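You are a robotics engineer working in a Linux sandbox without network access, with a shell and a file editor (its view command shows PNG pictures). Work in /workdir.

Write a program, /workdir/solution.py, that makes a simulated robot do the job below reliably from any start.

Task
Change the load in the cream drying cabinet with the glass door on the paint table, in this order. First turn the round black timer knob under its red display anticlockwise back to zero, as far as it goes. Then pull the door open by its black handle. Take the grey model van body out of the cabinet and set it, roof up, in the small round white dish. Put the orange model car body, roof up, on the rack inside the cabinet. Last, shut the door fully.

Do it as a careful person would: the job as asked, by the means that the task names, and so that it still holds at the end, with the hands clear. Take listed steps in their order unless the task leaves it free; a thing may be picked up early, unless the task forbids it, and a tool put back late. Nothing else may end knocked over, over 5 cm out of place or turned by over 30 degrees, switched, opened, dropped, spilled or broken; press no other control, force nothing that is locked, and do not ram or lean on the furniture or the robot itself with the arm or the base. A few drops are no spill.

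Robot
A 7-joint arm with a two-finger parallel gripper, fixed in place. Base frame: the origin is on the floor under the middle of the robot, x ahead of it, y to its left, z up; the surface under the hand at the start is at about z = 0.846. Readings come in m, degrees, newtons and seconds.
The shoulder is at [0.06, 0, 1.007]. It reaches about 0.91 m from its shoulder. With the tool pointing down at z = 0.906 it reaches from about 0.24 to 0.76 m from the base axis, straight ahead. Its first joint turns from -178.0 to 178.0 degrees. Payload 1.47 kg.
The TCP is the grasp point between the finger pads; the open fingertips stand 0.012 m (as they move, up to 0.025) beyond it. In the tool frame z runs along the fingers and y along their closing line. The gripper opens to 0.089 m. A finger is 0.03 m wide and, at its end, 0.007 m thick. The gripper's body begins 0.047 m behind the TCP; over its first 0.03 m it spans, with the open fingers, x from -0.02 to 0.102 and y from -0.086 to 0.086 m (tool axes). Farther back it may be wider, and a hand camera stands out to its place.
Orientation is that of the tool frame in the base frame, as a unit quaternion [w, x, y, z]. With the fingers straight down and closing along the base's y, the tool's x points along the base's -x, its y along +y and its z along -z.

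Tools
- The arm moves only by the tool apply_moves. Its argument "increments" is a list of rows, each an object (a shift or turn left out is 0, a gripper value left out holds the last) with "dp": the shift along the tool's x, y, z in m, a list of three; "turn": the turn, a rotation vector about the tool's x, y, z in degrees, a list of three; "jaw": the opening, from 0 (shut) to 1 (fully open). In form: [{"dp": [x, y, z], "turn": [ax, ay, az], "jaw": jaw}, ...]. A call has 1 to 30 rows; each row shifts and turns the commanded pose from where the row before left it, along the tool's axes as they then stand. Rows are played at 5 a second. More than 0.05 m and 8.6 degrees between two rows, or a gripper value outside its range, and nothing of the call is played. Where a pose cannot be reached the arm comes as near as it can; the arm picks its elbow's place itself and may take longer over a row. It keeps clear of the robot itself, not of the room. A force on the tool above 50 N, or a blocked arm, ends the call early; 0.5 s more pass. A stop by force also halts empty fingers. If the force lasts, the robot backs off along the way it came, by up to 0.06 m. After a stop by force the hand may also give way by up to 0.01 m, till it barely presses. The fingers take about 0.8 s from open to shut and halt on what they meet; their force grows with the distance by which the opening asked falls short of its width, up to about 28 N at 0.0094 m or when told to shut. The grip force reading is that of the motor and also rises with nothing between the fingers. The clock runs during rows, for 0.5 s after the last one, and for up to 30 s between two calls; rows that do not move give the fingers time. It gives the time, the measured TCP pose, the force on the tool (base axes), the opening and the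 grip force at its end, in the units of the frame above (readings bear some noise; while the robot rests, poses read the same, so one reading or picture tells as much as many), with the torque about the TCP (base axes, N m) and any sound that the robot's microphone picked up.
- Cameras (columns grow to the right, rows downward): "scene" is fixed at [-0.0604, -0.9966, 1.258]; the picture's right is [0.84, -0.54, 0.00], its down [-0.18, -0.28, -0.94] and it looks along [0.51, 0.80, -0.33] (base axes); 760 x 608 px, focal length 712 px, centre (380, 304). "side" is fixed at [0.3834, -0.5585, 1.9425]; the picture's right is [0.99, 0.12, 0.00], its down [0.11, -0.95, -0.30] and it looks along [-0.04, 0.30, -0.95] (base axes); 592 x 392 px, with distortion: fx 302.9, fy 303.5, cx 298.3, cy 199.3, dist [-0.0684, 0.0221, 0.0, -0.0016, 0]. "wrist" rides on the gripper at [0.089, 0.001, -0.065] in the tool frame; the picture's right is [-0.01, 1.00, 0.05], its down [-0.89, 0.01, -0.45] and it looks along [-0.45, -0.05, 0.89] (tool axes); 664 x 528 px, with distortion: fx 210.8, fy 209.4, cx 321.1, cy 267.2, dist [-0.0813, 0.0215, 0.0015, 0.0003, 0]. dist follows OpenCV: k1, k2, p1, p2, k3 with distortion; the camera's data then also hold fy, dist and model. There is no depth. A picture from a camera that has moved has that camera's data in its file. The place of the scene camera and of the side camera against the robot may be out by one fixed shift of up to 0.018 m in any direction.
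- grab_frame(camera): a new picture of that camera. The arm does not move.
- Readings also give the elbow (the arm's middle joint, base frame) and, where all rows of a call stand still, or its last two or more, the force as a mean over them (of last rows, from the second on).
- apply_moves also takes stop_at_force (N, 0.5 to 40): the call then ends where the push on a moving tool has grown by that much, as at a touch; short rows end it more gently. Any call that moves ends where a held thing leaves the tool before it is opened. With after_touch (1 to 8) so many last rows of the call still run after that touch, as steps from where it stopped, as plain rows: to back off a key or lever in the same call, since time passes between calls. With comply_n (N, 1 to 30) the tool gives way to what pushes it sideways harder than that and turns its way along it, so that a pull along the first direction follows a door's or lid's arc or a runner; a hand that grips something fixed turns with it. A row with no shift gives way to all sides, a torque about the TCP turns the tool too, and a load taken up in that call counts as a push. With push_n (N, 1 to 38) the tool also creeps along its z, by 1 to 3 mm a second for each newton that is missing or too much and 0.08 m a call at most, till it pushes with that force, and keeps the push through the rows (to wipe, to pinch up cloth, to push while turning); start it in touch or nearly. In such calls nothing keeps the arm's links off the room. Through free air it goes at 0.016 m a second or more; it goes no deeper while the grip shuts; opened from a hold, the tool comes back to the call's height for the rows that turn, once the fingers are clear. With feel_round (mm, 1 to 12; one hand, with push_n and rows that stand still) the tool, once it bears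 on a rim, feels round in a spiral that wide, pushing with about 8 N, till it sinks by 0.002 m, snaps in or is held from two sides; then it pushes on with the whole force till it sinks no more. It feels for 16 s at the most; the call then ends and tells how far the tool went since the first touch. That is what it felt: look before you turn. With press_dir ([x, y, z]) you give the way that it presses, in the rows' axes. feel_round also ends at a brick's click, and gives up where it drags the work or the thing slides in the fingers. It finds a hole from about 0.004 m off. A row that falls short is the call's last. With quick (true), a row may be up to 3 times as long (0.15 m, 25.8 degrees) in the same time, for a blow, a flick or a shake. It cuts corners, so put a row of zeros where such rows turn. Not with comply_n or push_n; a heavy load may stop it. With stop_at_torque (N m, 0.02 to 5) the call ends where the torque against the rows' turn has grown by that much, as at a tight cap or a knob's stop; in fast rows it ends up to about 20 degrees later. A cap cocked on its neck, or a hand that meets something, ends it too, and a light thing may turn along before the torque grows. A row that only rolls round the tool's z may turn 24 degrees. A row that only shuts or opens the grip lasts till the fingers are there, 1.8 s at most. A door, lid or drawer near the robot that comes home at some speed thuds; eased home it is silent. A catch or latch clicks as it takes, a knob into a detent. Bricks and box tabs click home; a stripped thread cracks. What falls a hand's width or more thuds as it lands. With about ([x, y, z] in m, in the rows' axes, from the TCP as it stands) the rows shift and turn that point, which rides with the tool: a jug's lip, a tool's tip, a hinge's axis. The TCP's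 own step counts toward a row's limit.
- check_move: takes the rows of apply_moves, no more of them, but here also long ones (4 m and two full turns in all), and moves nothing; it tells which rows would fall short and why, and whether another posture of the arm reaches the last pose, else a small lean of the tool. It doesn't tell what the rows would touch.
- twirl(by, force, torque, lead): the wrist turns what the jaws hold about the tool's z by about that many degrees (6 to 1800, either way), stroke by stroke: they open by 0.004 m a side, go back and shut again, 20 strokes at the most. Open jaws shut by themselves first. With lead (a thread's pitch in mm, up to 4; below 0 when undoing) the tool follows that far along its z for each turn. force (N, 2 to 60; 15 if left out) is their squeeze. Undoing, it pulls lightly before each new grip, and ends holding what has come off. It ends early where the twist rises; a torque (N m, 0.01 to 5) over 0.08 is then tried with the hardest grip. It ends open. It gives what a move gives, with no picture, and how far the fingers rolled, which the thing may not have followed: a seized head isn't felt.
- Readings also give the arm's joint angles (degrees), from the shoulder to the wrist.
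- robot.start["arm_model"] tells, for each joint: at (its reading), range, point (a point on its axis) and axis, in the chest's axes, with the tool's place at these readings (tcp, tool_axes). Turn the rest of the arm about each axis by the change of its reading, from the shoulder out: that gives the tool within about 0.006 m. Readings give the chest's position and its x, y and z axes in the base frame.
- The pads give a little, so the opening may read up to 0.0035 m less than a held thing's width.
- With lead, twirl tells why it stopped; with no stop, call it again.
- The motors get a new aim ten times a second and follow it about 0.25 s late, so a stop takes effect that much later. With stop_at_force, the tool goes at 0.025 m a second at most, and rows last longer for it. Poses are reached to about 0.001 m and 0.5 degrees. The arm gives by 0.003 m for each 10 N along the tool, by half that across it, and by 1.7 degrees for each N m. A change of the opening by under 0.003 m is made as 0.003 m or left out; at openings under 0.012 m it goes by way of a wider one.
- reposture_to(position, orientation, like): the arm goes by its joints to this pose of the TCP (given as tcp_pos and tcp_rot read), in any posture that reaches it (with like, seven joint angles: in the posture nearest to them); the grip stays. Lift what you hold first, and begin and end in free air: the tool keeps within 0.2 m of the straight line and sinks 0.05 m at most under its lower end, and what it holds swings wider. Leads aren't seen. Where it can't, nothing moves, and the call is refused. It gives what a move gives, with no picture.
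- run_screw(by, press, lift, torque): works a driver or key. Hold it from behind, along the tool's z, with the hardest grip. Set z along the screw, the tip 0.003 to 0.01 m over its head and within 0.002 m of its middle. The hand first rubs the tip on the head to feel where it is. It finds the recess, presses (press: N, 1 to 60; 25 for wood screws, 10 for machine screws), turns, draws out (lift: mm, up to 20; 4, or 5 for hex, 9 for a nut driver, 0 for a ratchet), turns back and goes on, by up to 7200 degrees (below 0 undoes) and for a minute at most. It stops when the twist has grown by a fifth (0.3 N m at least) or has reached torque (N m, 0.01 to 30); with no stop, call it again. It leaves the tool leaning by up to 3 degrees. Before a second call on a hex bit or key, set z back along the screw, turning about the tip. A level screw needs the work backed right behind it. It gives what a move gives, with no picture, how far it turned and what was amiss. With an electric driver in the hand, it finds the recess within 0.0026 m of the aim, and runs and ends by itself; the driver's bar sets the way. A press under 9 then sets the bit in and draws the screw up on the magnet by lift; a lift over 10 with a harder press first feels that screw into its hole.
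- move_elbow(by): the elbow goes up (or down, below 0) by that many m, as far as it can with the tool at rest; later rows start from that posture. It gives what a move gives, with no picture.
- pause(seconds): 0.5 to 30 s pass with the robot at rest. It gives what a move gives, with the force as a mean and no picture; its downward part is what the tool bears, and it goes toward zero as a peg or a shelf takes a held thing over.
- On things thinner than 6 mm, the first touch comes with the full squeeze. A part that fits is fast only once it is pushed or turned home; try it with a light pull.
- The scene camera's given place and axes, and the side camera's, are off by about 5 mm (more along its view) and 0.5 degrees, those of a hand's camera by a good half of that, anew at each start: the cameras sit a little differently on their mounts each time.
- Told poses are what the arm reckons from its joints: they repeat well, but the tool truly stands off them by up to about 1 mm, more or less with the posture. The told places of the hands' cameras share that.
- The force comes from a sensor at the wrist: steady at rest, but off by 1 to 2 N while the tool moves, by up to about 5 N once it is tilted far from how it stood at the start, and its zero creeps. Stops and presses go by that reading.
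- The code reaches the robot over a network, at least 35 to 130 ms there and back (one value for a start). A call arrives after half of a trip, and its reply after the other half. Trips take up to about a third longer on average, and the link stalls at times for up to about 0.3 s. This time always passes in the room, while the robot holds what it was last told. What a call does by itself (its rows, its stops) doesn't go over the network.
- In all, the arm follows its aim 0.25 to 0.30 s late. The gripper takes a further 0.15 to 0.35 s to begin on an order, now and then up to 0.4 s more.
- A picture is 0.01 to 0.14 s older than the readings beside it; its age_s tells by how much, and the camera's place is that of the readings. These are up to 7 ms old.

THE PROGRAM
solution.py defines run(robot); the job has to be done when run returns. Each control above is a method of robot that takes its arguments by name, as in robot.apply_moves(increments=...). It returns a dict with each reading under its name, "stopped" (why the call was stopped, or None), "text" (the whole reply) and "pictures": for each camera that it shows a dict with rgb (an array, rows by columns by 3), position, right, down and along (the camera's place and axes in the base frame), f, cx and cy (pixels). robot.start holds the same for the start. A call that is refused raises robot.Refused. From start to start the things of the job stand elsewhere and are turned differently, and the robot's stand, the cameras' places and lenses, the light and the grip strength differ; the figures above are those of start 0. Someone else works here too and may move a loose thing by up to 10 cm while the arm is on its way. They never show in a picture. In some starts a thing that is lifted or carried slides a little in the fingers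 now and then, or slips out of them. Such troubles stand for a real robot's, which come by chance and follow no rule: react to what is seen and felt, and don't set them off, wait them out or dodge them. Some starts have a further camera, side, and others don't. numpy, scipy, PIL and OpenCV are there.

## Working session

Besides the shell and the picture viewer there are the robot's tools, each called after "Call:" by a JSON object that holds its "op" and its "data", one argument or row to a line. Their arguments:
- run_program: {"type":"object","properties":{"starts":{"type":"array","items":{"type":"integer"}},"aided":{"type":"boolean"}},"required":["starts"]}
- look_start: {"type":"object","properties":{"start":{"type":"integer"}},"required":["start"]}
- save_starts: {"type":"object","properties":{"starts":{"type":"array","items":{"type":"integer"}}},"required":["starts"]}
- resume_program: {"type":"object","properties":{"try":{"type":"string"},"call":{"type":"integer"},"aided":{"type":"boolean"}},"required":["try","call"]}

Start 0 reads:
t: 0.0
tcp_pos: [0.3913, 0.0269, 1.1773]
tcp_rot: [0.001, -0.002, 1.0, 0.001]
contact_force: [0.0, 0.0, 0.0]
ft_torque: [0.0, 0.0, 0.0]
grip_width: 0.0888
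finger_force: 0.0
joint angles: [-82.5, -49.5, 43.2, 102.0, 34.8, 114.0, 144.5]
elbow: [0.0699, 0.201, 1.2271]
chest position: [0.0, -0.0001, 1.0071]
chest axes: [[1.0, -0.0001, 0.0], [0.0001, 1.0, 0.0], [0.0, 0.0, 1.0]]
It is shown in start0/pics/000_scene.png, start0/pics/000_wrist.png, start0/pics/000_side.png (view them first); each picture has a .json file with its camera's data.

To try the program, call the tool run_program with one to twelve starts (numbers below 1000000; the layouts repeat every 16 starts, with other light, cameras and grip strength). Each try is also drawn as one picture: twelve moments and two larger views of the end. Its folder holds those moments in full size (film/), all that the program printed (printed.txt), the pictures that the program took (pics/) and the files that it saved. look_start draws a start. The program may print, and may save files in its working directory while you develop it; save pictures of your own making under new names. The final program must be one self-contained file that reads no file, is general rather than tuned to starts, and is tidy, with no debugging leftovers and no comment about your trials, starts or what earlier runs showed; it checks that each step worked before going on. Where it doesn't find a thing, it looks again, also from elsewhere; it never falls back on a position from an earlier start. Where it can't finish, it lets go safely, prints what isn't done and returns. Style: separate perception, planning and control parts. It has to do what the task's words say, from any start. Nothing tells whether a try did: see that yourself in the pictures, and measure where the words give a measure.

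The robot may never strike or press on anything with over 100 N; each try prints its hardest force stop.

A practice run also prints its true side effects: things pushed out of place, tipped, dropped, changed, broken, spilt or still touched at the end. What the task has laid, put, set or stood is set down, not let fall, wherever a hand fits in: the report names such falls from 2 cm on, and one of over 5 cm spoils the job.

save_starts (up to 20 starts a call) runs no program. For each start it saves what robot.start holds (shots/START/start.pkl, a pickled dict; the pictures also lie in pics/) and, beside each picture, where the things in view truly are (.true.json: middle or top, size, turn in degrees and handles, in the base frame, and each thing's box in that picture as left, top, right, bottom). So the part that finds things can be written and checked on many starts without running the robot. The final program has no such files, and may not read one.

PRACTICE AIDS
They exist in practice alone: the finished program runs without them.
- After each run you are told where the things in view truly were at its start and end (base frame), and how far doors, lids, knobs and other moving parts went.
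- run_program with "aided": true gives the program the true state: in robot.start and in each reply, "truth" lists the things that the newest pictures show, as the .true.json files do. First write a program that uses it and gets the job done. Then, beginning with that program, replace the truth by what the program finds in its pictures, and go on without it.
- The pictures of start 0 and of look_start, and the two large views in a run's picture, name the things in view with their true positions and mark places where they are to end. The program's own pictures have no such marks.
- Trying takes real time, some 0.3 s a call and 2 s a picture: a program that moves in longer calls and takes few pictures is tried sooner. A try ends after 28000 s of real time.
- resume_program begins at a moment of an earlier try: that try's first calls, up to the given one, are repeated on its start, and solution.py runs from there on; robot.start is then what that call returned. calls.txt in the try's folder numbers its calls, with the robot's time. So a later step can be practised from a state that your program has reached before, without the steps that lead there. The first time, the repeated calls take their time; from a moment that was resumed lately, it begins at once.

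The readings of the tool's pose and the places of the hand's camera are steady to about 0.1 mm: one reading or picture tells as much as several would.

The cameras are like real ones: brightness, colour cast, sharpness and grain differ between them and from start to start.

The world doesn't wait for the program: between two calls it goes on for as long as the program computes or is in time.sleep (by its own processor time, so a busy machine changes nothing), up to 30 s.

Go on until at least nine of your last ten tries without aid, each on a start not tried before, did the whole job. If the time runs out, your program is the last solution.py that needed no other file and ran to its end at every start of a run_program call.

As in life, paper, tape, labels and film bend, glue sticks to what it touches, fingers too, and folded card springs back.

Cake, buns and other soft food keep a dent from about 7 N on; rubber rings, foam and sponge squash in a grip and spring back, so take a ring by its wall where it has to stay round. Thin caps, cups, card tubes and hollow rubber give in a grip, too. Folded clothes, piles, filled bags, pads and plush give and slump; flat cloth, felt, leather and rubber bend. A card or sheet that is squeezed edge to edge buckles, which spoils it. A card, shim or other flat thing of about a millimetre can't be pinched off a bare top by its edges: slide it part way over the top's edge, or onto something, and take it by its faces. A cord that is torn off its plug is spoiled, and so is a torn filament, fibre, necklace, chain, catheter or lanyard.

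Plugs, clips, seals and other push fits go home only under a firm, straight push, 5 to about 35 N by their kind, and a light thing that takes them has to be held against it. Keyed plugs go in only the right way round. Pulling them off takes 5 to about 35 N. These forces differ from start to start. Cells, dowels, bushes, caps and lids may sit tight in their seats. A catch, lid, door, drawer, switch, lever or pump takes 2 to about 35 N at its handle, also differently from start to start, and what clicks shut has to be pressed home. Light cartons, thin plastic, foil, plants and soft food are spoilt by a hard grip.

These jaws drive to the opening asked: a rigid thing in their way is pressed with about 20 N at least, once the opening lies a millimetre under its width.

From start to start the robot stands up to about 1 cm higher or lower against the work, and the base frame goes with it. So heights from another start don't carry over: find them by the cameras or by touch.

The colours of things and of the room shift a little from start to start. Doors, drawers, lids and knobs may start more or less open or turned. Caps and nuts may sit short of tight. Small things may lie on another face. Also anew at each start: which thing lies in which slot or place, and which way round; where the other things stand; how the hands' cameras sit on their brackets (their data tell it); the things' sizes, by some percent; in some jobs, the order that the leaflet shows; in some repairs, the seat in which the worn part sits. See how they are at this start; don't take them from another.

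```bash
cd /workdir; ls -laR . | head -50; cat start0/pics/*.json; nproc; free -g; python3 -c "import cv2, scipy, numpy; print(cv2.__version__, scipy.__version__, numpy.__version__)"
```

```text
.:
total 16
drwxr-xr-x  4 agent agent 4096 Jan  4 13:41 .
drwxr-xr-x 22 root  root  4096 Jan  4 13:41 ..
drwxr-xr-x  2 agent agent 4096 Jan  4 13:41 pics
drwxr-xr-x  3 agent agent 4096 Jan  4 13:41 start0

./pics:
total 8
drwxr-xr-x 2 agent agent 4096 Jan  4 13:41 .
drwxr-xr-x 4 agent agent 4096 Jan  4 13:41 ..

./start0:
total 12
drwxr-xr-x 3 agent agent 4096 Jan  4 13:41 .
drwxr-xr-x 4 agent agent 4096 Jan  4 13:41 ..
drwxr-xr-x 2 agent agent 4096 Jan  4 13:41 pics

./start0/pics:
total 1720
drwxr-xr-x 2 agent agent   4096 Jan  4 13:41 .
drwxr-xr-x 3 agent agent   4096 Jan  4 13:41 ..
-rw-r--r-- 1 agent agent    197 Jan  1  1970 000_scene.json
-rw-r--r-- 1 agent agent 782786 Jan  1  1970 000_scene.png
-rw-r--r-- 1 agent agent    273 Jan  1  1970 000_side.json
-rw-r--r-- 1 agent agent 430603 Jan  1  1970 000_side.png
-rw-r--r-- 1 agent agent    273 Jan  1  1970 000_wrist.json
-rw-r--r-- 1 agent agent 518685 Jan  1  1970 000_wrist.png
{"position": [-0.0604, -0.9966, 1.258], "right": [0.8435, -0.5372, 0.0], "down": [-0.1766, -0.2773, -0.9444], "along": [0.5073, 0.7966, -0.3288], "f": 711.6, "cx": 380.0, "cy": 304.0, "age_s": 0.1}{"position": [0.3834, -0.5585, 1.9425], "right": [0.9933, 0.1158, 0.0], "down": [0.1103, -0.9463, -0.304], "along": [-0.0352, 0.3019, -0.9527], "f": 302.9, "cx": 298.3, "cy": 199.3, "fy": 303.5, "dist": [-0.0684, 0.0221, 0.0, -0.0016, 0], "model": "radial", "age_s": 0.099}{"position": [0.3045, 0.0279, 1.2422], "right": [0.0067, 0.999, -0.0435], "down": [0.8929, 0.0135, 0.45], "along": [0.4502, -0.0418, -0.892], "f": 210.8, "cx": 321.1, "cy": 267.2, "fy":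 209.4, "dist": [-0.0813, 0.0215, 0.0015, 0.0003, 0], "model": "radial", "age_s": 0.047}2
               total        used        free      shared  buff/cache   available
Mem:               3           0           3           0           0           3
Swap:              0           0           0
4.12.0 1.16.1 2.3.5
```

View /workdir/start0/pics/000_scene.png

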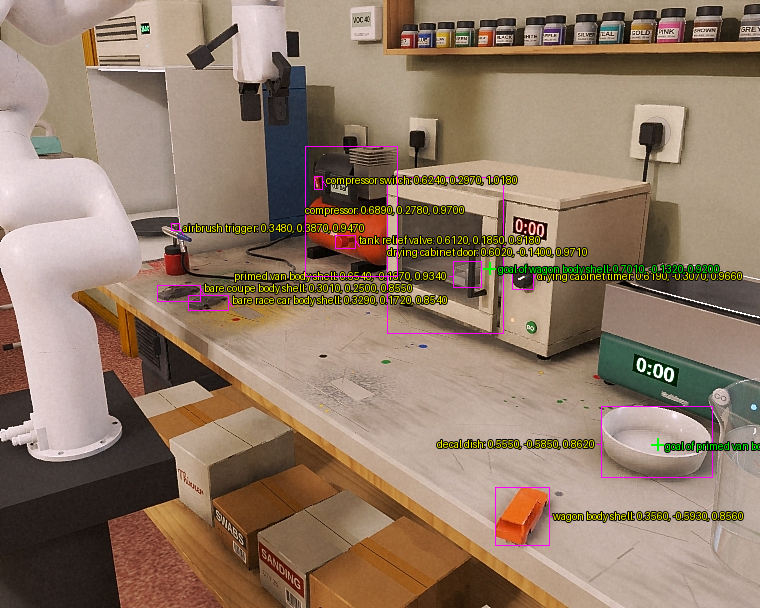

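View /workdir/start0/pics/000_wrist.png

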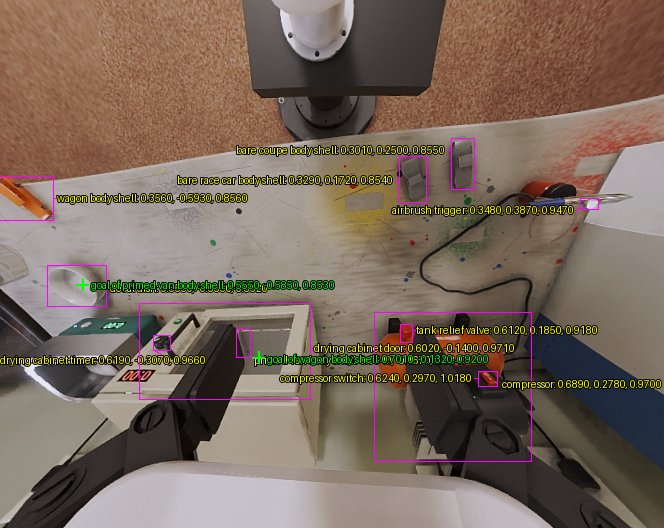

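View /workdir/start0/pics/000_side.png

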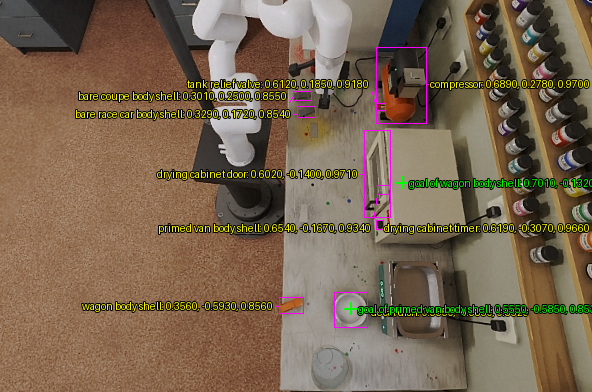

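Call:
{"op": "save_starts", "data": {
  "starts": [0,1,2,3,4,5,6,7,8,9,10,11,12,13,14,15,16,17,18,19]
}}

```text
shots/0: start.pkl, pics/000_scene.true.json, pics/000_wrist.true.json, pics/000_side.true.json
shots/1: start.pkl, pics/000_scene.true.json, pics/000_wrist.true.json, pics/000_side.true.json
shots/2: start.pkl, pics/000_scene.true.json, pics/000_wrist.true.json, pics/000_side.true.json
shots/3: start.pkl, pics/000_scene.true.json, pics/000_wrist.true.json, pics/000_side.true.json
shots/4: start.pkl, pics/000_scene.true.json, pics/000_wrist.true.json, pics/000_side.true.json
shots/5: start.pkl, pics/000_scene.true.json, pics/000_wrist.true.json, pics/000_side.true.json
shots/6: start.pkl, pics/000_scene.true.json, pics/000_wrist.true.json, pics/000_side.true.json
shots/7: start.pkl, pics/000_scene.true.json, pics/000_wrist.true.json, pics/000_side.true.json
shots/8: start.pkl, pics/000_scene.true.json, pics/000_wrist.true.json, pics/000_side.true.json
shots/9: start.pkl, pics/000_scene.true.json, pics/000_wrist.true.json, pics/000_side.true.json
shots/10: start.pkl, pics/000_scene.true.json, pics/000_wrist.true.json, pics/000_side.true.json
shots/11: start.pkl, pics/000_scene.true.json, pics/000_wrist.true.json, pics/000_side.true.json
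shots/12: start.pkl, pics/000_scene.true.json, pics/000_wrist.true.json, pics/000_side.true.json
shots/13: start.pkl, pics/000_scene.true.json, pics/000_wrist.true.json, pics/000_side.true.json
shots/14: start.pkl, pics/000_scene.true.json, pics/000_wrist.true.json, pics/000_side.true.json
shots/15: start.pkl, pics/000_scene.true.json, pics/000_wrist.true.json, pics/000_side.true.json
shots/16: start.pkl, pics/000_scene.true.json, pics/000_wrist.true.json, pics/000_side.true.json
shots/17: start.pkl, pics/000_scene.true.json, pics/000_wrist.true.json, pics/000_side.true.json
shots/18: start.pkl, pics/000_scene.true.json, pics/000_wrist.true.json, pics/000_side.true.json
shots/19: start.pkl, pics/000_scene.true.json, pics/000_wrist.true.json, pics/000_side.true.json
```

```bash
cd /workdir; ls shots/0 shots/0/pics; cat shots/0/pics/000_scene.true.json; echo; cat shots/0/pics/000_side.true.json; echo; python3 -c "
import pickle
d=pickle.load(open('shots/0/start.pkl','rb'))
for k,v in d.items():
    if k=='pictures':
        for c,p in v.items():
            print(c,{a:(b if a!='rgb' else b.shape) for a,b in p.items()})
    else: print(k,repr(v))
"
```

```text
shots/0:
pics
start.pkl

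shots/0/pics:
000_scene.json
000_scene.png
000_scene.true.json
000_side.json
000_side.png
000_side.true.json
000_wrist.json
000_wrist.png
000_wrist.true.json
{"time_s": 0.0, "things": [{"name": "drying cabinet timer", "centre": [0.619, -0.307, 0.966], "handles": [[0.616, -0.307, 0.966]], "moves": "turns", "axis": [1.0, 0.1, 0.0], "pivot": [0.628, -0.306, 0.966], "now": 60.0, "shut_open": [0.0, 100.0], "box": [512, 267, 533, 289]}, {"name": "drying cabinet door", "centre": [0.602, -0.14, 0.971], "handles": [[0.577, -0.247, 0.971]], "moves": "turns", "axis": [0.0, 0.0, -1.0], "pivot": [0.583, -0.014, 0.946], "now": 0.0, "shut_open": [0.0, 110.0], "box": [387, 177, 503, 333]}, {"name": "primed van body shell", "centre": [0.654, -0.167, 0.934], "size": [0.073, 0.03, 0.028], "yaw": 6.0, "tilt": 0, "foot_top_z": [0.92, 0.948], "box": [453, 261, 481, 287]}, {"name": "decal dish", "centre": [0.555, -0.585, 0.862], "size": [0.112, 0.109, 0.031], "yaw": 96.0, "tilt": 0, "foot_top_z": [0.846, 0.877], "box": [601, 406, 712, 477]}, {"name": "wagon body shell", "centre": [0.356, -0.593, 0.856], "size": [0.08, 0.029, 0.019], "yaw": 28.0, "tilt": 0, "foot_top_z": [0.846, 0.865], "box": [495, 487, 549, 545]}, {"name": "drying cabinet rack", "top": [0.701, -0.132, 0.92], "size": [0.21, 0.15], "yaw": -84.0}, {"name": "bare race car body shell", "centre": [0.329, 0.172, 0.854], "size": [0.072, 0.031, 0.014], "yaw": 26.0, "tilt": 0, "foot_top_z": [0.846, 0.861], "box": [188, 295, 228, 310]}, {"name": "tank relief valve", "centre": [0.612, 0.185, 0.918], "handles": [[0.611, 0.185, 0.918]], "moves": "slides", "axis": [-1.0, -0.1, 0.0], "now": -0.0, "shut_open": [0.0, 0.008], "box": [335, 235, 355, 248]}, {"name": "compressor switch", "centre": [0.624, 0.297, 1.018], "handles": [[0.618, 0.296,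 1.025]], "moves": "turns", "axis": [-0.1, 1.0, 0.0], "pivot": [0.626, 0.297, 1.018], "now": -12.0, "shut_open": [-12.0, 12.0], "box": [314, 176, 322, 189]}, {"name": "bare coupe body shell", "centre": [0.301, 0.25, 0.855], "size": [0.076, 0.029, 0.018], "yaw": 16.0, "tilt": 0, "foot_top_z": [0.846, 0.864], "box": [157, 285, 200, 301]}, {"name": "airbrush trigger", "centre": [0.348, 0.387, 0.947], "handles": [[0.348, 0.387, 0.949]], "moves": "slides", "axis": [0.0, 0.0, -1.0], "now": -0.0, "shut_open": [0.0, 0.004], "box": [171, 223, 179, 230]}, {"name": "compressor", "centre": [0.689, 0.278, 0.97], "size": [0.28, 0.127, 0.247], "yaw": -84.0, "tilt": 0, "foot_top_z": [0.846, 1.093], "box": [305, 146, 397, 276]}]}
{"time_s": 0.0, "things": [{"name": "drying cabinet timer", "centre": [0.619, -0.307, 0.966], "handles": [[0.616, -0.307, 0.966]], "moves": "turns", "axis": [1.0, 0.1, 0.0], "pivot": [0.628, -0.306, 0.966], "now": 60.0, "shut_open": [0.0, 100.0], "box": [376, 220, 383, 229]}, {"name": "drying cabinet door", "centre": [0.602, -0.14, 0.971], "handles": [[0.577, -0.247, 0.971]], "moves": "turns", "axis": [0.0, 0.0, -1.0], "pivot": [0.583, -0.014, 0.946], "now": 0.0, "shut_open": [0.0, 110.0], "box": [364, 130, 390, 217]}, {"name": "primed van body shell", "centre": [0.654, -0.167, 0.934], "size": [0.073, 0.03, 0.028], "yaw": 6.0, "tilt": 0, "foot_top_z": [0.92, 0.948], "box": [377, 185, 390, 194]}, {"name": "decal dish", "centre": [0.555, -0.585, 0.862], "size": [0.112, 0.109, 0.031], "yaw": 96.0, "tilt": 0, "foot_top_z": [0.846, 0.877], "box": [334, 292, 367, 327]}, {"name": "wagon body shell", "centre": [0.356, -0.593, 0.856], "size": [0.08, 0.029, 0.019], "yaw": 28.0, "tilt": 0, "foot_top_z": [0.846, 0.865], "box": [279, 297, 303, 313]}, {"name": "drying cabinet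 rack", "top": [0.701, -0.132, 0.92], "size": [0.21, 0.15], "yaw": -84.0}, {"name": "bare race car body shell", "centre": [0.329, 0.172, 0.854], "size": [0.072, 0.031, 0.014], "yaw": 26.0, "tilt": 0, "foot_top_z": [0.846, 0.861], "box": [297, 106, 315, 117]}, {"name": "tank relief valve", "centre": [0.612, 0.185, 0.918], "handles": [[0.611, 0.185, 0.918]], "moves": "slides", "axis": [-1.0, -0.1, 0.0], "now": -0.0, "shut_open": [0.0, 0.008], "box": [375, 103, 385, 110]}, {"name": "compressor switch", "centre": [0.624, 0.297, 1.018], "handles": [[0.618, 0.296, 1.025]], "moves": "turns", "axis": [-0.1, 1.0, 0.0], "pivot": [0.626, 0.297, 1.018], "now": -12.0, "shut_open": [-12.0, 12.0]}, {"name": "bare coupe body shell", "centre": [0.301, 0.25, 0.855], "size": [0.076, 0.029, 0.018], "yaw": 16.0, "tilt": 0, "foot_top_z": [0.846, 0.864], "box": [293, 91, 311, 100]}, {"name": "airbrush trigger", "centre": [0.348, 0.387, 0.947], "handles": [[0.348, 0.387, 0.949]], "moves": "slides", "axis": [0.0, 0.0, -1.0], "now": -0.0, "shut_open": [0.0, 0.004]}, {"name": "compressor", "centre": [0.689, 0.278, 0.97], "size": [0.28, 0.127, 0.247], "yaw": -84.0, "tilt": 0, "foot_top_z": [0.846, 1.093], "box": [376, 47, 426, 123]}]}
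stopped None
text 't: 0.0\ntcp_pos: [0.3913, 0.0269, 1.1773]\ntcp_rot: [0.001, -0.002, 1.0, 0.001]\ncontact_force: [0.0, 0.0, 0.0]\nft_torque: [0.0, 0.0, 0.0]\ngrip_width: 0.0888\nfinger_force: 0.0\njoint angles: [-82.5, -49.5, 43.2, 102.0, 34.8, 114.0, 144.5]\nelbow: [0.0699, 0.201, 1.2271]\nchest position: [0.0, -0.0001, 1.0071]\nchest axes: [[1.0, -0.0001, 0.0], [0.0001, 1.0, 0.0], [0.0, 0.0, 1.0]]'
t 0.0
tcp_pos [0.3913, 0.0269, 1.1773]
tcp_rot [0.001, -0.002, 1.0, 0.001]
contact_force [0.0, 0.0, 0.0]
ft_torque [0.0, 0.0, 0.0]
grip_width 0.0888
finger_force 0.0
joint angles [-82.5, -49.5, 43.2, 102.0, 34.8, 114.0, 144.5]
elbow [0.0699, 0.201, 1.2271]
chest position [0.0, -0.0001, 1.0071]
chest axes [[1.0, -0.0001, 0.0], [0.0001, 1.0, 0.0], [0.0, 0.0, 1.0]]
scene {'position': array([-0.0604, -0.9966,  1.258 ]), 'right': array([ 0.8435, -0.5372,  0.    ]), 'down': array([-0.1766, -0.2773, -0.9444]), 'along': array([ 0.5073,  0.7966, -0.3288]), 'f': 711.6, 'cx': 380.0, 'cy': 304.0, 'age_s': 0.1, 'rgb': (608, 760, 3)}
wrist {'position': array([0.3045, 0.0279, 1.2422]), 'right': array([ 0.0067,  0.999 , -0.0435]), 'down': array([0.8929, 0.0135, 0.45  ]), 'along': array([ 0.4502, -0.0418, -0.892 ]), 'f': 210.8, 'cx': 321.1, 'cy': 267.2, 'fy': 209.4, 'dist': array([-0.0813,  0.0215,  0.0015,  0.0003,  0.    ]), 'model': 'radial', 'age_s': 0.047, 'rgb': (528, 664, 3)}
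side {'position': array([ 0.3834, -0.5585,  1.9425]), 'right': array([0.9933, 0.1158, 0.    ]), 'down': array([ 0.1103, -0.9463, -0.304 ]), 'along': array([-0.0352,  0.3019, -0.9527]), 'f': 302.9, 'cx': 298.3, 'cy': 199.3, 'fy': 303.5, 'dist': array([-0.0684,  0.0221,  0.    , -0.0016,  0.    ]), 'model': 'radial', 'age_s': 0.099, 'rgb': (392, 592, 3)}
arm_model {'at': [-82.45, -49.46, 43.17, 102.04, 34.77, 113.96, 144.48], 'range': [[-175.0, 175.0], [-116.0, 118.0], [-175.0, 175.0], [-3.0, 181.0], [-175.0, 175.0], [-95.0, 178.0], [-175.0, 175.0]], 'point': [[0.06, 0.0, 0.0], [0.06, 0.0, 0.0], [0.0308, 0.2207, 0.1904], [0.0696, 0.2008, 0.2195], [0.3292, 0.0706, 0.417], [0.3292, 0.0706, 0.417], [0.3913, 0.0267, 0.32]], 'axis': [[0.0, 0.0, 1.0], [0.9913, 0.1313, 0.0], [-0.0998, 0.7534, 0.65], [0.6646, 0.5366, -0.5199], [0.7451, -0.5288, 0.4065], [0.5783, 0.8158, 0.0014], [0.0011, 0.0009, -1.0]], 'slides': [False, False, False, False, False, False, False], 'tcp': [0.3915, 0.0269, 0.1702], 'tool_axes': [[-1.0, -0.0032, -0.0011], [-0.0032, 1.0, 0.0009], [0.0011, 0.0009, -1.0]]}
```

```bash
cd /workdir; mkdir -p dev view; cat > dev/mont.py <<'E'
import pickle,sys,numpy as np,cv2
def mont(imgs,cols,scale=1.0):
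    imgs=[cv2.resize(i,None,fx=scale,fy=scale,interpolation=cv2.INTER_AREA if scale<1 else cv2.INTER_CUBIC) for i in imgs]
    h=max(i.shape[0] for i in imgs);w=max(i.shape[1] for i in imgs)
    rows=(len(imgs)+cols-1)//cols
    out=np.zeros((rows*h,cols*w,3),np.uint8)
    for k,i in enumerate(imgs):
        r,c=divmod(k,cols); out[r*h:r*h+i.shape[0],c*w:c*w+i.shape[1]]=i
    return out
if __name__=='__main__':
    for cam in ['scene','wrist','side']:
        for g in range(0,16,4):
            ims=[]
            for s in range(g,g+4):
                d=pickle.load(open(f'shots/{s}/start.pkl','rb'))
                if cam in d['pictures']:
                    im=np.ascontiguousarray(d['pictures'][cam]['rgb'][:,:,::-1]); cv2.putText(im,str(s),(10,30),0,1,(0,255,0),2); ims.append(im)
            cv2.imwrite(f'view/m_{cam}_{g}.png',mont(ims,2))
E
python3 dev/mont.py; pip list 2>/dev/null; which gcc g++ cc
```

```text
which: no gcc in (/usr/local/sbin:/usr/local/bin:/usr/sbin:/usr/bin:/sbin:/bin)
which: no g++ in (/usr/local/sbin:/usr/local/bin:/usr/sbin:/usr/bin:/sbin:/bin)
which: no cc in (/usr/local/sbin:/usr/local/bin:/usr/sbin:/usr/bin:/sbin:/bin)
```

View /workdir/view/m_scene_0.png

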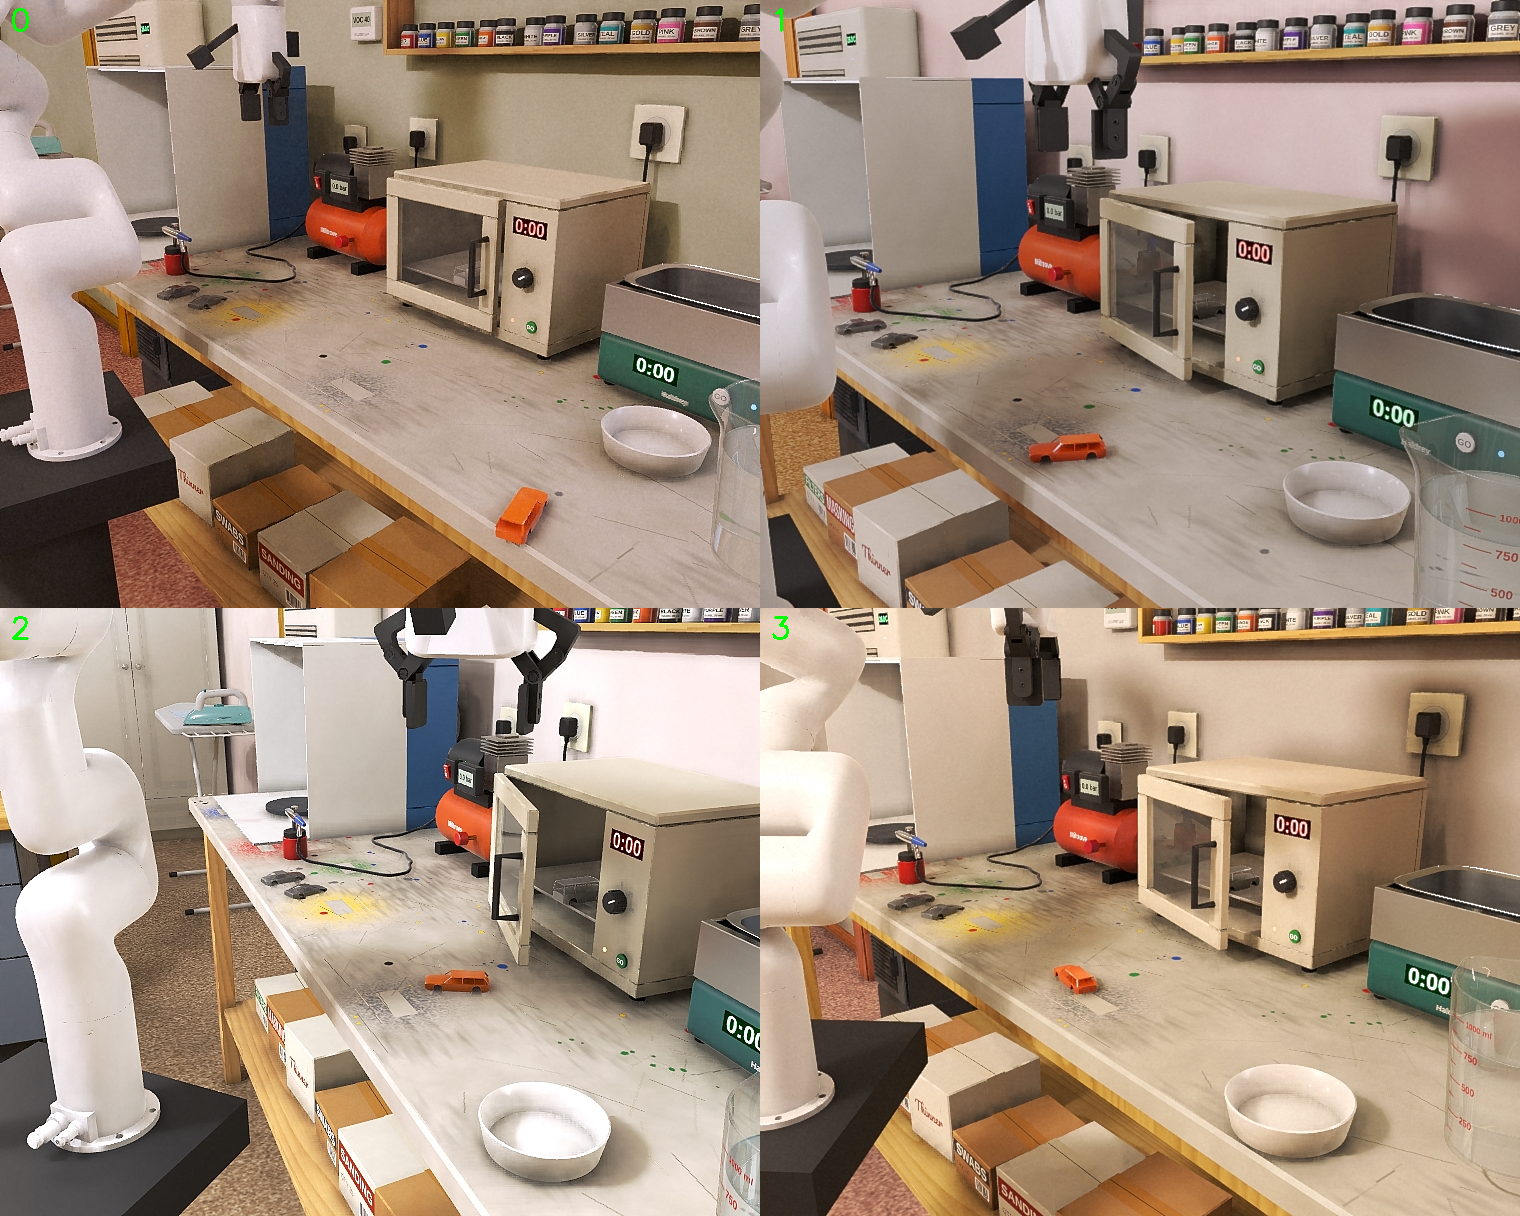

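View /workdir/view/m_scene_4.png

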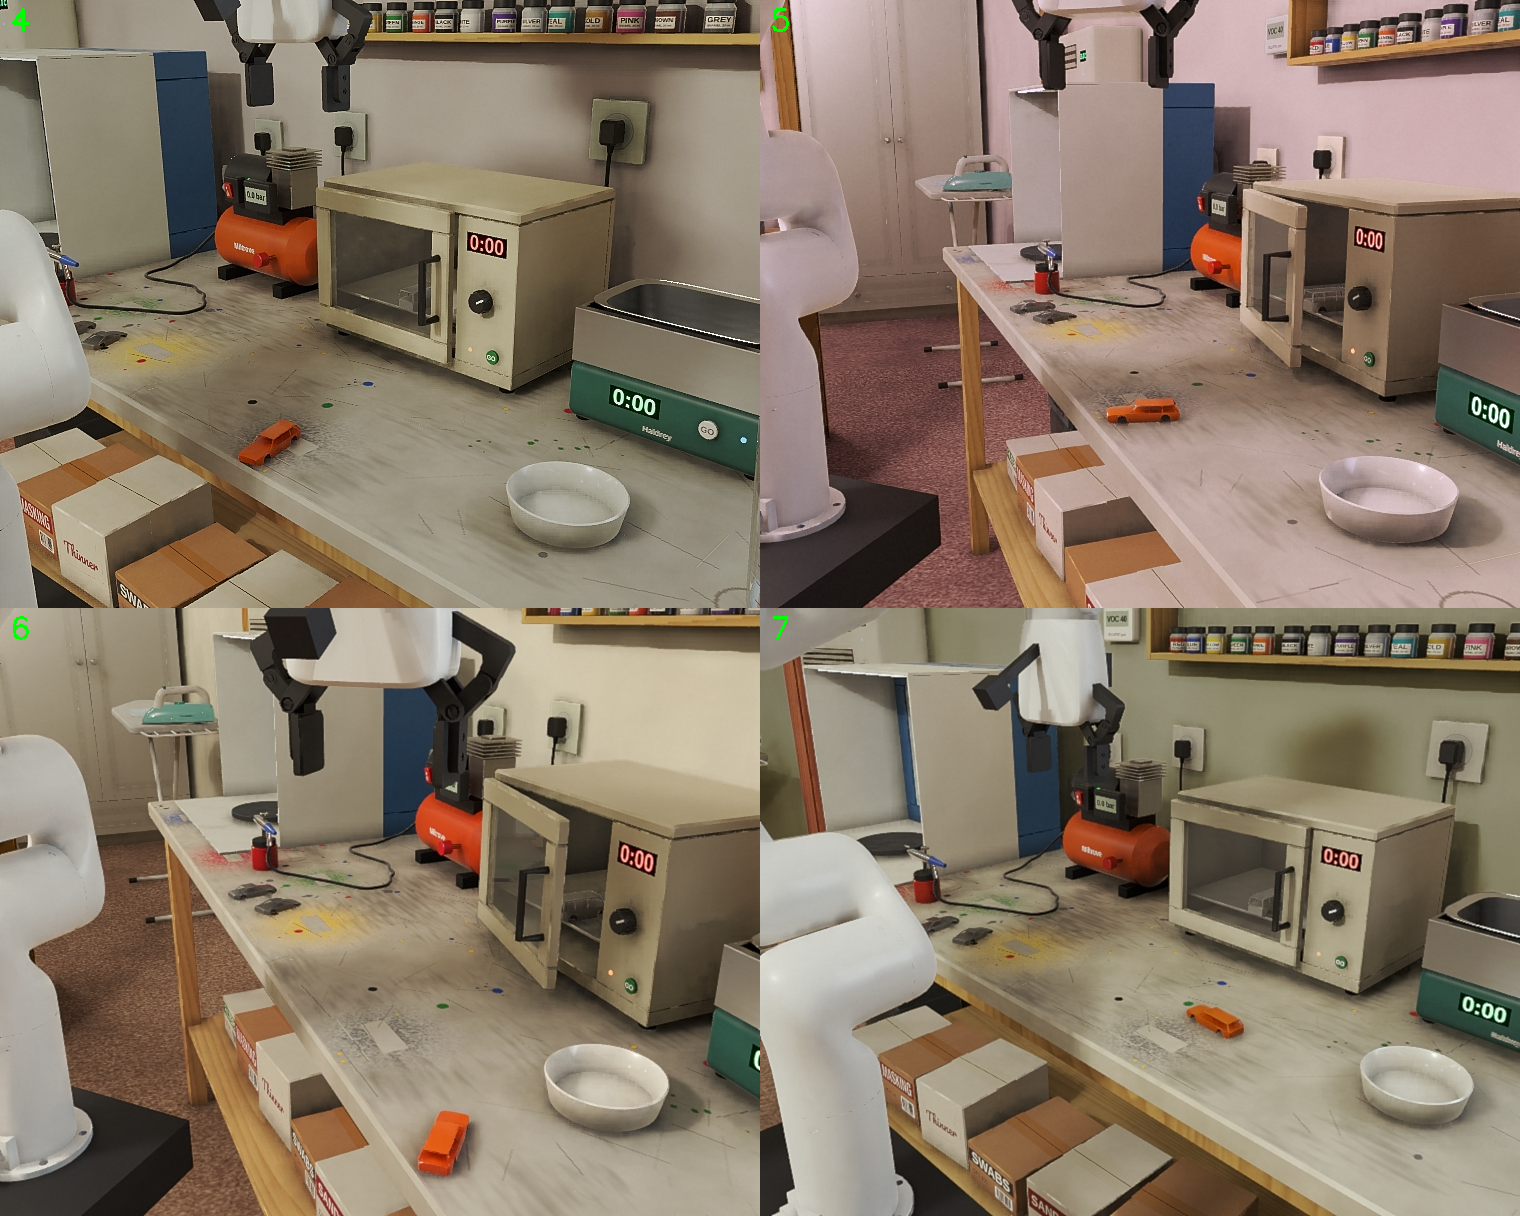

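```bash
cd /workdir; cat > dev/tr.py <<'E'
import json,glob,pickle
def truth(s):
    out={}
    for f in glob.glob(f'/workdir/shots/{s}/pics/*.true.json'):
        for t in json.load(open(f))['things']: out[t['name']]=t
    return out
def start(s): return pickle.load(open(f'/workdir/shots/{s}/start.pkl','rb'))
E
cd dev; python3 -c "
from tr import *
names=set()
for s in range(20):
    T=truth(s); d=start(s); names|=set(T)
    k=T['drying cabinet timer'];D=T['drying cabinet door']
    print(s,'knob',k['pivot'],k['axis'][:2],k['now'],'hinge',D['pivot'],D['axis'][2],'h',D['handles'],D['now'],'rack',T.get('drying cabinet rack',{}).get('top'),T.get('drying cabinet rack',{}).get('size'),T.get('drying cabinet rack',{}).get('yaw'))
for s in range(20):
    T=truth(s); d=start(s)
    print(s,*[(n.split()[0][:3]+n.split()[1][:3],t['centre'],t['size'],t['yaw'],t['tilt']) for n,t in T.items() if ('shell' in n and 'bare' not in n) or 'dish' in n])
for s in range(20):
    d=start(s); print(s,d['tcp_pos'],d['joint angles'],d['chest position'],d['pictures']['scene']['position'],d['pictures']['scene']['f'],d['pictures']['wrist']['f'],d['pictures']['wrist']['rgb'].shape[:2],d['pictures']['side']['position'])
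print(names)
"
```

```text
0 knob [0.628, -0.306, 0.966] [1.0, 0.1] 60.0 hinge [0.583, -0.014, 0.946] -1.0 h [[0.577, -0.247, 0.971]] 0.0 rack [0.701, -0.132, 0.92] [0.21, 0.15] -84.0
1 knob [0.664, -0.032, 0.975] [1.0, 0.07] 60.0 hinge [0.628, 0.261, 0.955] -1.0 h [[0.57, 0.034, 0.98]] 11.3 rack None None None
2 knob [0.401, -0.516, 0.979] [0.71, -0.7] 60.0 hinge [0.597, -0.295, 0.959] -1.0 h [[0.376, -0.371, 0.984]] 19.3 rack [0.581, -0.462, 0.933] [0.21, 0.15] -135.0
3 knob [0.662, 0.201, 0.961] [0.74, 0.67] 60.0 hinge [0.453, 0.41, 0.941] -1.0 h [[0.542, 0.194, 0.966]] 12.4 rack [0.618, 0.384, 0.915] [0.21, 0.15] -48.0
4 knob [0.637, -0.171, 0.974] [0.99, -0.11] 60.0 hinge [0.655, 0.124, 0.954] -1.0 h [[0.599, -0.103, 0.979]] 0.0 rack [0.745, -0.017, 0.928] [0.21, 0.15] -97.0
5 knob [0.399, -0.577, 0.965] [0.66, -0.75] 60.0 hinge [0.609, -0.37, 0.945] -1.0 h [[0.393, -0.459, 0.97]] 11.9 rack None None None
6 knob [0.401, -0.553, 0.965] [0.73, -0.68] 60.0 hinge [0.591, -0.326, 0.945] -1.0 h [[0.385, -0.437, 0.97]] 11.5 rack [0.579, -0.494, 0.919] [0.21, 0.15] -133.0
7 knob [0.669, -0.19, 0.976] [1.0, -0.03] 60.0 hinge [0.662, 0.105, 0.956] -1.0 h [[0.626, -0.126, 0.981]] 0.0 rack [0.764, -0.028, 0.93] [0.21, 0.15] -92.0
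8 knob [0.475, 0.406, 0.964] [0.68, 0.73] 60.0 hinge [0.248, 0.596, 0.944] -1.0 h [[0.398, 0.416, 0.969]] 0.0 rack [0.416, 0.585, 0.918] [0.21, 0.15] -43.0
9 knob [0.669, -0.132, 0.967] [1.0, 0.0] 60.0 hinge [0.652, 0.163, 0.947] -1.0 h [[0.624, -0.07, 0.972]] 0.0 rack [0.758, 0.033, 0.921] [0.21, 0.15] -90.0
10 knob [0.653, -0.093, 0.962] [1.0, 0.1] 60.0 hinge [0.608, 0.199, 0.942] -1.0 h [[0.602, -0.035, 0.967]] 0.0 rack [0.726, 0.08, 0.916] [0.21, 0.15] -84.0
11 knob [0.576, 0.353, 0.966] [0.75, 0.66] 60.0 hinge [0.369, 0.564, 0.946] -1.0 h [[0.5, 0.371, 0.971]] 0.0 rack [0.534, 0.536, 0.92] [0.21, 0.15] -49.0
12 knob [0.64, -0.154, 0.973] [1.0, -0.08] 60.0 hinge [0.646, 0.142, 0.953] -1.0 h [[0.551, -0.072, 0.978]] 12.5 rack [0.742, 0.004, 0.927] [0.21, 0.15] -94.0
13 knob [0.289, -0.611, 0.963] [0.62, -0.79] 60.0 hinge [0.511, -0.417, 0.943] -1.0 h [[0.29, -0.493, 0.968]] 11.8 rack [0.474, -0.581, 0.917] [0.21, 0.15] -142.0
14 knob [0.594, 0.331, 0.98] [0.73, 0.68] 60.0 hinge [0.381, 0.535, 0.96] -1.0 h [[0.475, 0.321, 0.985]] 12.2 rack [0.547, 0.513, 0.934] [0.21, 0.15] -47.0
15 knob [0.552, 0.379, 0.974] [0.69, 0.72] 60.0 hinge [0.327, 0.571, 0.954] -1.0 h [[0.419, 0.356, 0.979]] 16.2 rack [0.495, 0.558, 0.928] [0.21, 0.15] -44.0
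16 knob [0.628, -0.306, 0.966] [1.0, 0.1] 60.0 hinge [0.583, -0.014, 0.946] -1.0 h [[0.577, -0.247, 0.971]] 0.0 rack [0.701, -0.132, 0.92] [0.21, 0.15] -84.0
17 knob [0.664, -0.032, 0.975] [1.0, 0.07] 60.0 hinge [0.628, 0.261, 0.955] -1.0 h [[0.57, 0.034, 0.98]] 11.3 rack [0.742, 0.138, 0.929] [0.21, 0.15] -86.0
18 knob [0.401, -0.516, 0.979] [0.71, -0.7] 60.0 hinge [0.597, -0.295, 0.959] -1.0 h [[0.376, -0.371, 0.984]] 19.3 rack None None None
19 knob [0.662, 0.201, 0.961] [0.74, 0.67] 60.0 hinge [0.453, 0.41, 0.941] -1.0 h [[0.542, 0.194, 0.966]] 12.4 rack [0.618, 0.384, 0.915] [0.21, 0.15] -48.0
0 ('privan', [0.654, -0.167, 0.934], [0.073, 0.03, 0.028], 6.0, 0) ('decdis', [0.555, -0.585, 0.862], [0.112, 0.109, 0.031], 96.0, 0) ('wagbod', [0.356, -0.593, 0.856], [0.08, 0.029, 0.019], 28.0, 0)
1 ('privan', [0.695, 0.105, 0.943], [0.073, 0.03, 0.028], 4.0, 0) ('decdis', [0.54, -0.302, 0.871], [0.112, 0.109, 0.031], 177.0, 0) ('wagbod', [0.398, -0.045, 0.865], [0.08, 0.029, 0.019], 155.0, 0)
2 ('privan', [0.524, -0.448, 0.947], [0.073, 0.03, 0.028], -45.0, 0) ('decdis', [0.063, -0.511, 0.874], [0.112, 0.109, 0.031], -43.0, 0) ('wagbod', [0.337, -0.337, 0.868], [0.08, 0.029, 0.019], 109.0, 0)
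3 ('privan', [0.601, 0.328, 0.928], [0.073, 0.03, 0.028], 42.0, 0) ('decdis', [0.626, -0.171, 0.856], [0.112, 0.109, 0.031], -142.0, 0) ('wagbod', [0.392, 0.138, 0.85], [0.08, 0.029, 0.019], 122.0, 0)
4 ('privan', [0.692, -0.041, 0.942], [0.073, 0.03, 0.028], -7.0, 0) ('decdis', [0.432, -0.387, 0.87], [0.112, 0.109, 0.031], -111.0, 0) ('wagbod', [0.361, -0.07, 0.864], [0.08, 0.029, 0.019], -172.0, 0)
5 ('privan', [0.526, -0.518, 0.933], [0.073, 0.03, 0.028], -48.0, 0) ('decdis', [0.087, -0.637, 0.86], [0.112, 0.109, 0.031], -7.0, 0) ('wagbod', [0.231, -0.361, 0.854], [0.08, 0.029, 0.019], 117.0, 0)
6 ('privan', [0.522, -0.481, 0.932], [0.073, 0.03, 0.028], -43.0, 0) ('decdis', [0.226, -0.564, 0.86], [0.112, 0.109, 0.031], -35.0, 0) ('wagbod', [0.103, -0.451, 0.854], [0.08, 0.029, 0.019], 5.0, 0)
7 ('privan', [0.713, -0.057, 0.943], [0.073, 0.03, 0.028], -2.0, 0) ('decdis', [0.507, -0.389, 0.871], [0.112, 0.109, 0.031], -34.0, 0) ('wagbod', [0.485, -0.138, 0.865], [0.08, 0.029, 0.019], 82.0, 0)
8 ('privan', [0.403, 0.528, 0.932], [0.073, 0.03, 0.028], 47.0, 0) ('decdis', [0.598, 0.169, 0.859], [0.112, 0.109, 0.031], -129.0, 0) ('wagbod', [0.394, 0.136, 0.854], [0.08, 0.029, 0.019], -52.0, 0)
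9 ('privan', [0.709, 0.003, 0.935], [0.073, 0.03, 0.028], 0.0, 0) ('decdis', [0.532, -0.373, 0.863], [0.112, 0.109, 0.031], 151.0, 0) ('wagbod', [0.394, -0.014, 0.857], [0.08, 0.029, 0.019], 39.0, 0)
10 ('privan', [0.679, 0.045, 0.93], [0.073, 0.03, 0.028], 6.0, 0) ('decdis', [0.515, -0.393, 0.857], [0.112, 0.109, 0.031], -9.0, 0) ('wagbod', [0.425, 0.007, 0.851], [0.08, 0.029, 0.019], 132.0, 0)
11 ('privan', [0.517, 0.481, 0.933], [0.073, 0.03, 0.028], 41.0, 0) ('decdis', [0.574, 0.131, 0.861], [0.112, 0.109, 0.031], -30.0, 0) ('wagbod', [0.338, 0.314, 0.855], [0.08, 0.029, 0.019], 137.0, 0)
12 ('privan', [0.69, -0.022, 0.941], [0.073, 0.03, 0.028], -4.0, 0) ('decdis', [0.528, -0.359, 0.869], [0.112, 0.109, 0.031], -146.0, 0) ('wagbod', [0.332, -0.206, 0.863], [0.08, 0.029, 0.019], -172.0, 0)
13 ('privan', [0.42, -0.56, 0.931], [0.073, 0.03, 0.028], -52.0, 0) ('decdis', [0.021, -0.554, 0.858], [0.112, 0.109, 0.031], -108.0, 0) ('wagbod', [0.068, -0.414, 0.852], [0.08, 0.029, 0.019], 37.0, 0)
14 ('privan', [0.531, 0.457, 0.948], [0.073, 0.03, 0.028], 43.0, 0) ('decdis', [0.569, 0.016, 0.875], [0.112, 0.109, 0.031], 14.0, 0) ('wagbod', [0.315, 0.207, 0.869], [0.08, 0.029, 0.019], 170.0, 0)
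15 ('privan', [0.482, 0.501, 0.942], [0.073, 0.03, 0.028], 46.0, 0) ('decdis', [0.482, 0.265, 0.869], [0.112, 0.109, 0.031], 72.0, 0) ('wagbod', [0.344, 0.142, 0.863], [0.08, 0.029, 0.019], 176.0, 0)
16 ('privan', [0.654, -0.167, 0.934], [0.073, 0.03, 0.028], 6.0, 0) ('decdis', [0.555, -0.585, 0.862], [0.112, 0.109, 0.031], 96.0, 0) ('wagbod', [0.356, -0.593, 0.856], [0.08, 0.029, 0.019], 28.0, 0)
17 ('privan', [0.695, 0.105, 0.943], [0.073, 0.03, 0.028], 4.0, 0) ('decdis', [0.54, -0.302, 0.871], [0.112, 0.109, 0.031], 177.0, 0) ('wagbod', [0.398, -0.045, 0.865], [0.08, 0.029, 0.019], 155.0, 0)
18 ('privan', [0.524, -0.448, 0.947], [0.073, 0.03, 0.028], -45.0, 0) ('decdis', [0.063, -0.511, 0.874], [0.112, 0.109, 0.031], -43.0, 0) ('wagbod', [0.337, -0.337, 0.868], [0.08, 0.029, 0.019], 109.0, 0)
19 ('privan', [0.601, 0.328, 0.928], [0.073, 0.03, 0.028], 42.0, 0) ('decdis', [0.626, -0.171, 0.856], [0.112, 0.109, 0.031], -142.0, 0) ('wagbod', [0.392, 0.138, 0.85], [0.08, 0.029, 0.019], 122.0, 0)
0 [0.3913, 0.0269, 1.1773] [-82.5, -49.5, 43.2, 102.0, 34.8, 114.0, 144.5] [0.0, -0.0001, 1.0071] [-0.0604 -0.9966  1.258 ] 711.6 210.8 (528, 664) [ 0.3834 -0.5585  1.9425]
1 [0.3706, -0.129, 1.1899] [-103.2, -42.8, 43.2, 99.4, 30.1, 111.5, 123.5] [0.0002, 0.0002, 1.0068] [ 0.0025 -0.7738  1.2354] 835.2 236.2 (528, 664) [0.4559 0.0862 1.9692]
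2 [0.1323, -0.4084, 1.216] [-78.2, -5.1, -1.6, 80.9, -0.2, 104.3, 100.0] [-0.0002, 0.0002, 1.0069] [-0.5283 -0.6302  1.2913] 784.7 219.0 (528, 664) [ 0.1793 -0.4062  1.9563]
3 [0.391, -0.0241, 1.2043] [-86.1, -42.3, 42.7, 96.4, 30.0, 114.0, 141.4] [0.0001, -0.0001, 1.0073] [ 0.534  -0.7701  1.2312] 788.8 231.6 (528, 664) [0.6014 0.057  1.9612]
4 [0.3745, -0.1154, 1.234] [-101.5, -36.4, 43.9, 88.4, 27.4, 116.7, 129.3] [0.0001, -0.0, 1.007] [-0.2202 -0.6629  1.2914] 835.2 229.4 (528, 664) [ 0.593  -0.206   1.9601]
5 [0.0777, -0.3882, 1.2086] [-87.2, -11.0, -0.2, 88.2, 0.0, 102.8, 92.7] [0.0001, 0.0, 1.007] [-0.5892 -0.7011  1.1772] 835.2 293.5 (528, 664) [-0.002  -0.6201  1.9102]
6 [0.0244, -0.4213, 1.1852] [-94.4, -6.4, -0.4, 87.8, -0.1, 98.6, 85.2] [-0.0, -0.0001, 1.0072] [-0.4611 -0.6244  1.278 ] 797.1 227.9 (528, 664) [ 0.1603 -0.3822  1.907 ]
7 [0.3597, -0.0163, 1.1798] [-82.1, -49.7, 37.6, 106.1, 30.5, 113.7, 137.7] [-0.0, 0.0001, 1.007] [-0.1873 -0.6606  1.3141] 748.6 258.9 (528, 664) [ 0.1919 -0.1614  2.2806]
8 [0.4057, 0.2227, 1.2135] [37.0, -6.2, -3.8, 82.4, -0.4, 103.7, -146.8] [-0.0001, 0.0, 1.0068] [ 0.4191 -0.5778  1.269 ] 835.2 208.5 (528, 664) [0.3156 0.4239 1.9548]
9 [0.3847, 0.0037, 1.2142] [80.7, -41.0, -41.3, 95.0, -28.7, 115.1, -146.1] [0.0001, -0.0, 1.007] [-0.0066  0.6502  1.2225] 835.2 223.4 (528, 664) [ 0.4732 -0.2379  1.96  ]
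10 [0.3809, -0.0904, 1.1893] [-103.4, -47.9, 43.3, 99.1, 34.2, 115.3, 125.2] [-0.0001, 0.0001, 1.007] [-0.017  -0.8383  1.2901] 835.2 241.8 (528, 664) [0.3298 0.025  1.9625]
11 [0.3914, 0.012, 1.1446] [-77.2, -48.6, 43.2, 109.8, 32.5, 106.9, 145.2] [-0.0, 0.0001, 1.007] [ 0.6625 -1.2824  1.4217] 835.2 217.8 (528, 664) [0.5496 0.3167 1.9274]
12 [0.3676, -0.1492, 1.1439] [-36.7, -24.4, 7.9, 111.1, 3.2, 93.1, 150.5] [-0.0002, 0.0001, 1.0069] [-0.0055 -0.7895  1.3963] 788.7 218.9 (528, 664) [ 0.4728 -0.3279  1.9377]
13 [0.0717, -0.4052, 1.1946] [-87.6, -9.1, -0.6, 88.9, -0.1, 100.1, 91.8] [-0.0001, -0.0001, 1.0071] [-0.6174 -0.4614  1.3145] 772.5 217.9 (528, 664) [ 0.0052 -0.5893  1.9031]
14 [0.4405, 0.004, 1.151] [80.2, -37.1, -51.3, 101.8, -28.8, 101.9, -151.1] [0.0001, -0.0001, 1.0071] [ 0.2851 -1.3314  1.5337] 835.2 192.4 (528, 664) [ 0.5797 -0.0193  2.2887]
15 [0.4071, 0.2671, 1.1377] [36.7, -6.4, 0.7, 96.0, 0.1, 90.3, -142.5] [0.0, -0.0001, 1.007] [ 0.5601 -0.4301  1.295 ] 835.2 213.8 (528, 664) [0.2598 0.4861 1.8949]
16 [0.2318, -0.3263, 1.195] [-62.7, -15.9, 0.4, 95.4, 0.1, 100.6, 117.7] [-0.0, 0.0, 1.007] [-0.5319 -1.0088  1.3428] 835.2 237.1 (528, 664) [0.5161 0.245  2.2632]
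17 [0.3861, -0.0671, 1.1986] [-102.4, -48.4, 43.2, 96.6, 35.3, 117.9, 127.6] [-0.0001, 0.0001, 1.0071] [ 0.0824 -0.7571  1.4165] 789.1 210.3 (528, 664) [ 0.503  -0.4719  2.2432]
18 [0.3159, -0.3115, 1.1904] [-49.6, -9.8, -0.9, 90.3, -0.1, 99.4, 129.4] [0.0, 0.0001, 1.0069] [-0.5804 -0.4245  1.2241] 831.2 219.6 (528, 664) [ 0.3826 -0.324   1.9624]
19 [0.2276, 0.2807, 1.1691] [56.9, -25.5, 1.5, 107.9, 0.7, 97.5, -121.6] [0.0, -0.0001, 1.0069] [ 0.419  -1.5182  1.3081] 835.2 230.6 (528, 664) [ 0.6089 -0.1254  1.9248]
{'ultrasonic bath', 'paint jar cap', 'bare race car body shell', 'compressor', 'decal dish', 'wagon body shell', 'bare coupe body shell', 'paint jar', 'primed van body shell', 'compressor switch', 'ultrasonic start button', 'drying cabinet rack', 'drying cabinet', 'drying cabinet timer', 'measuring jug', 'drying cabinet door', 'drying cabinet start button', 'airbrush trigger', 'tank relief valve'}
```

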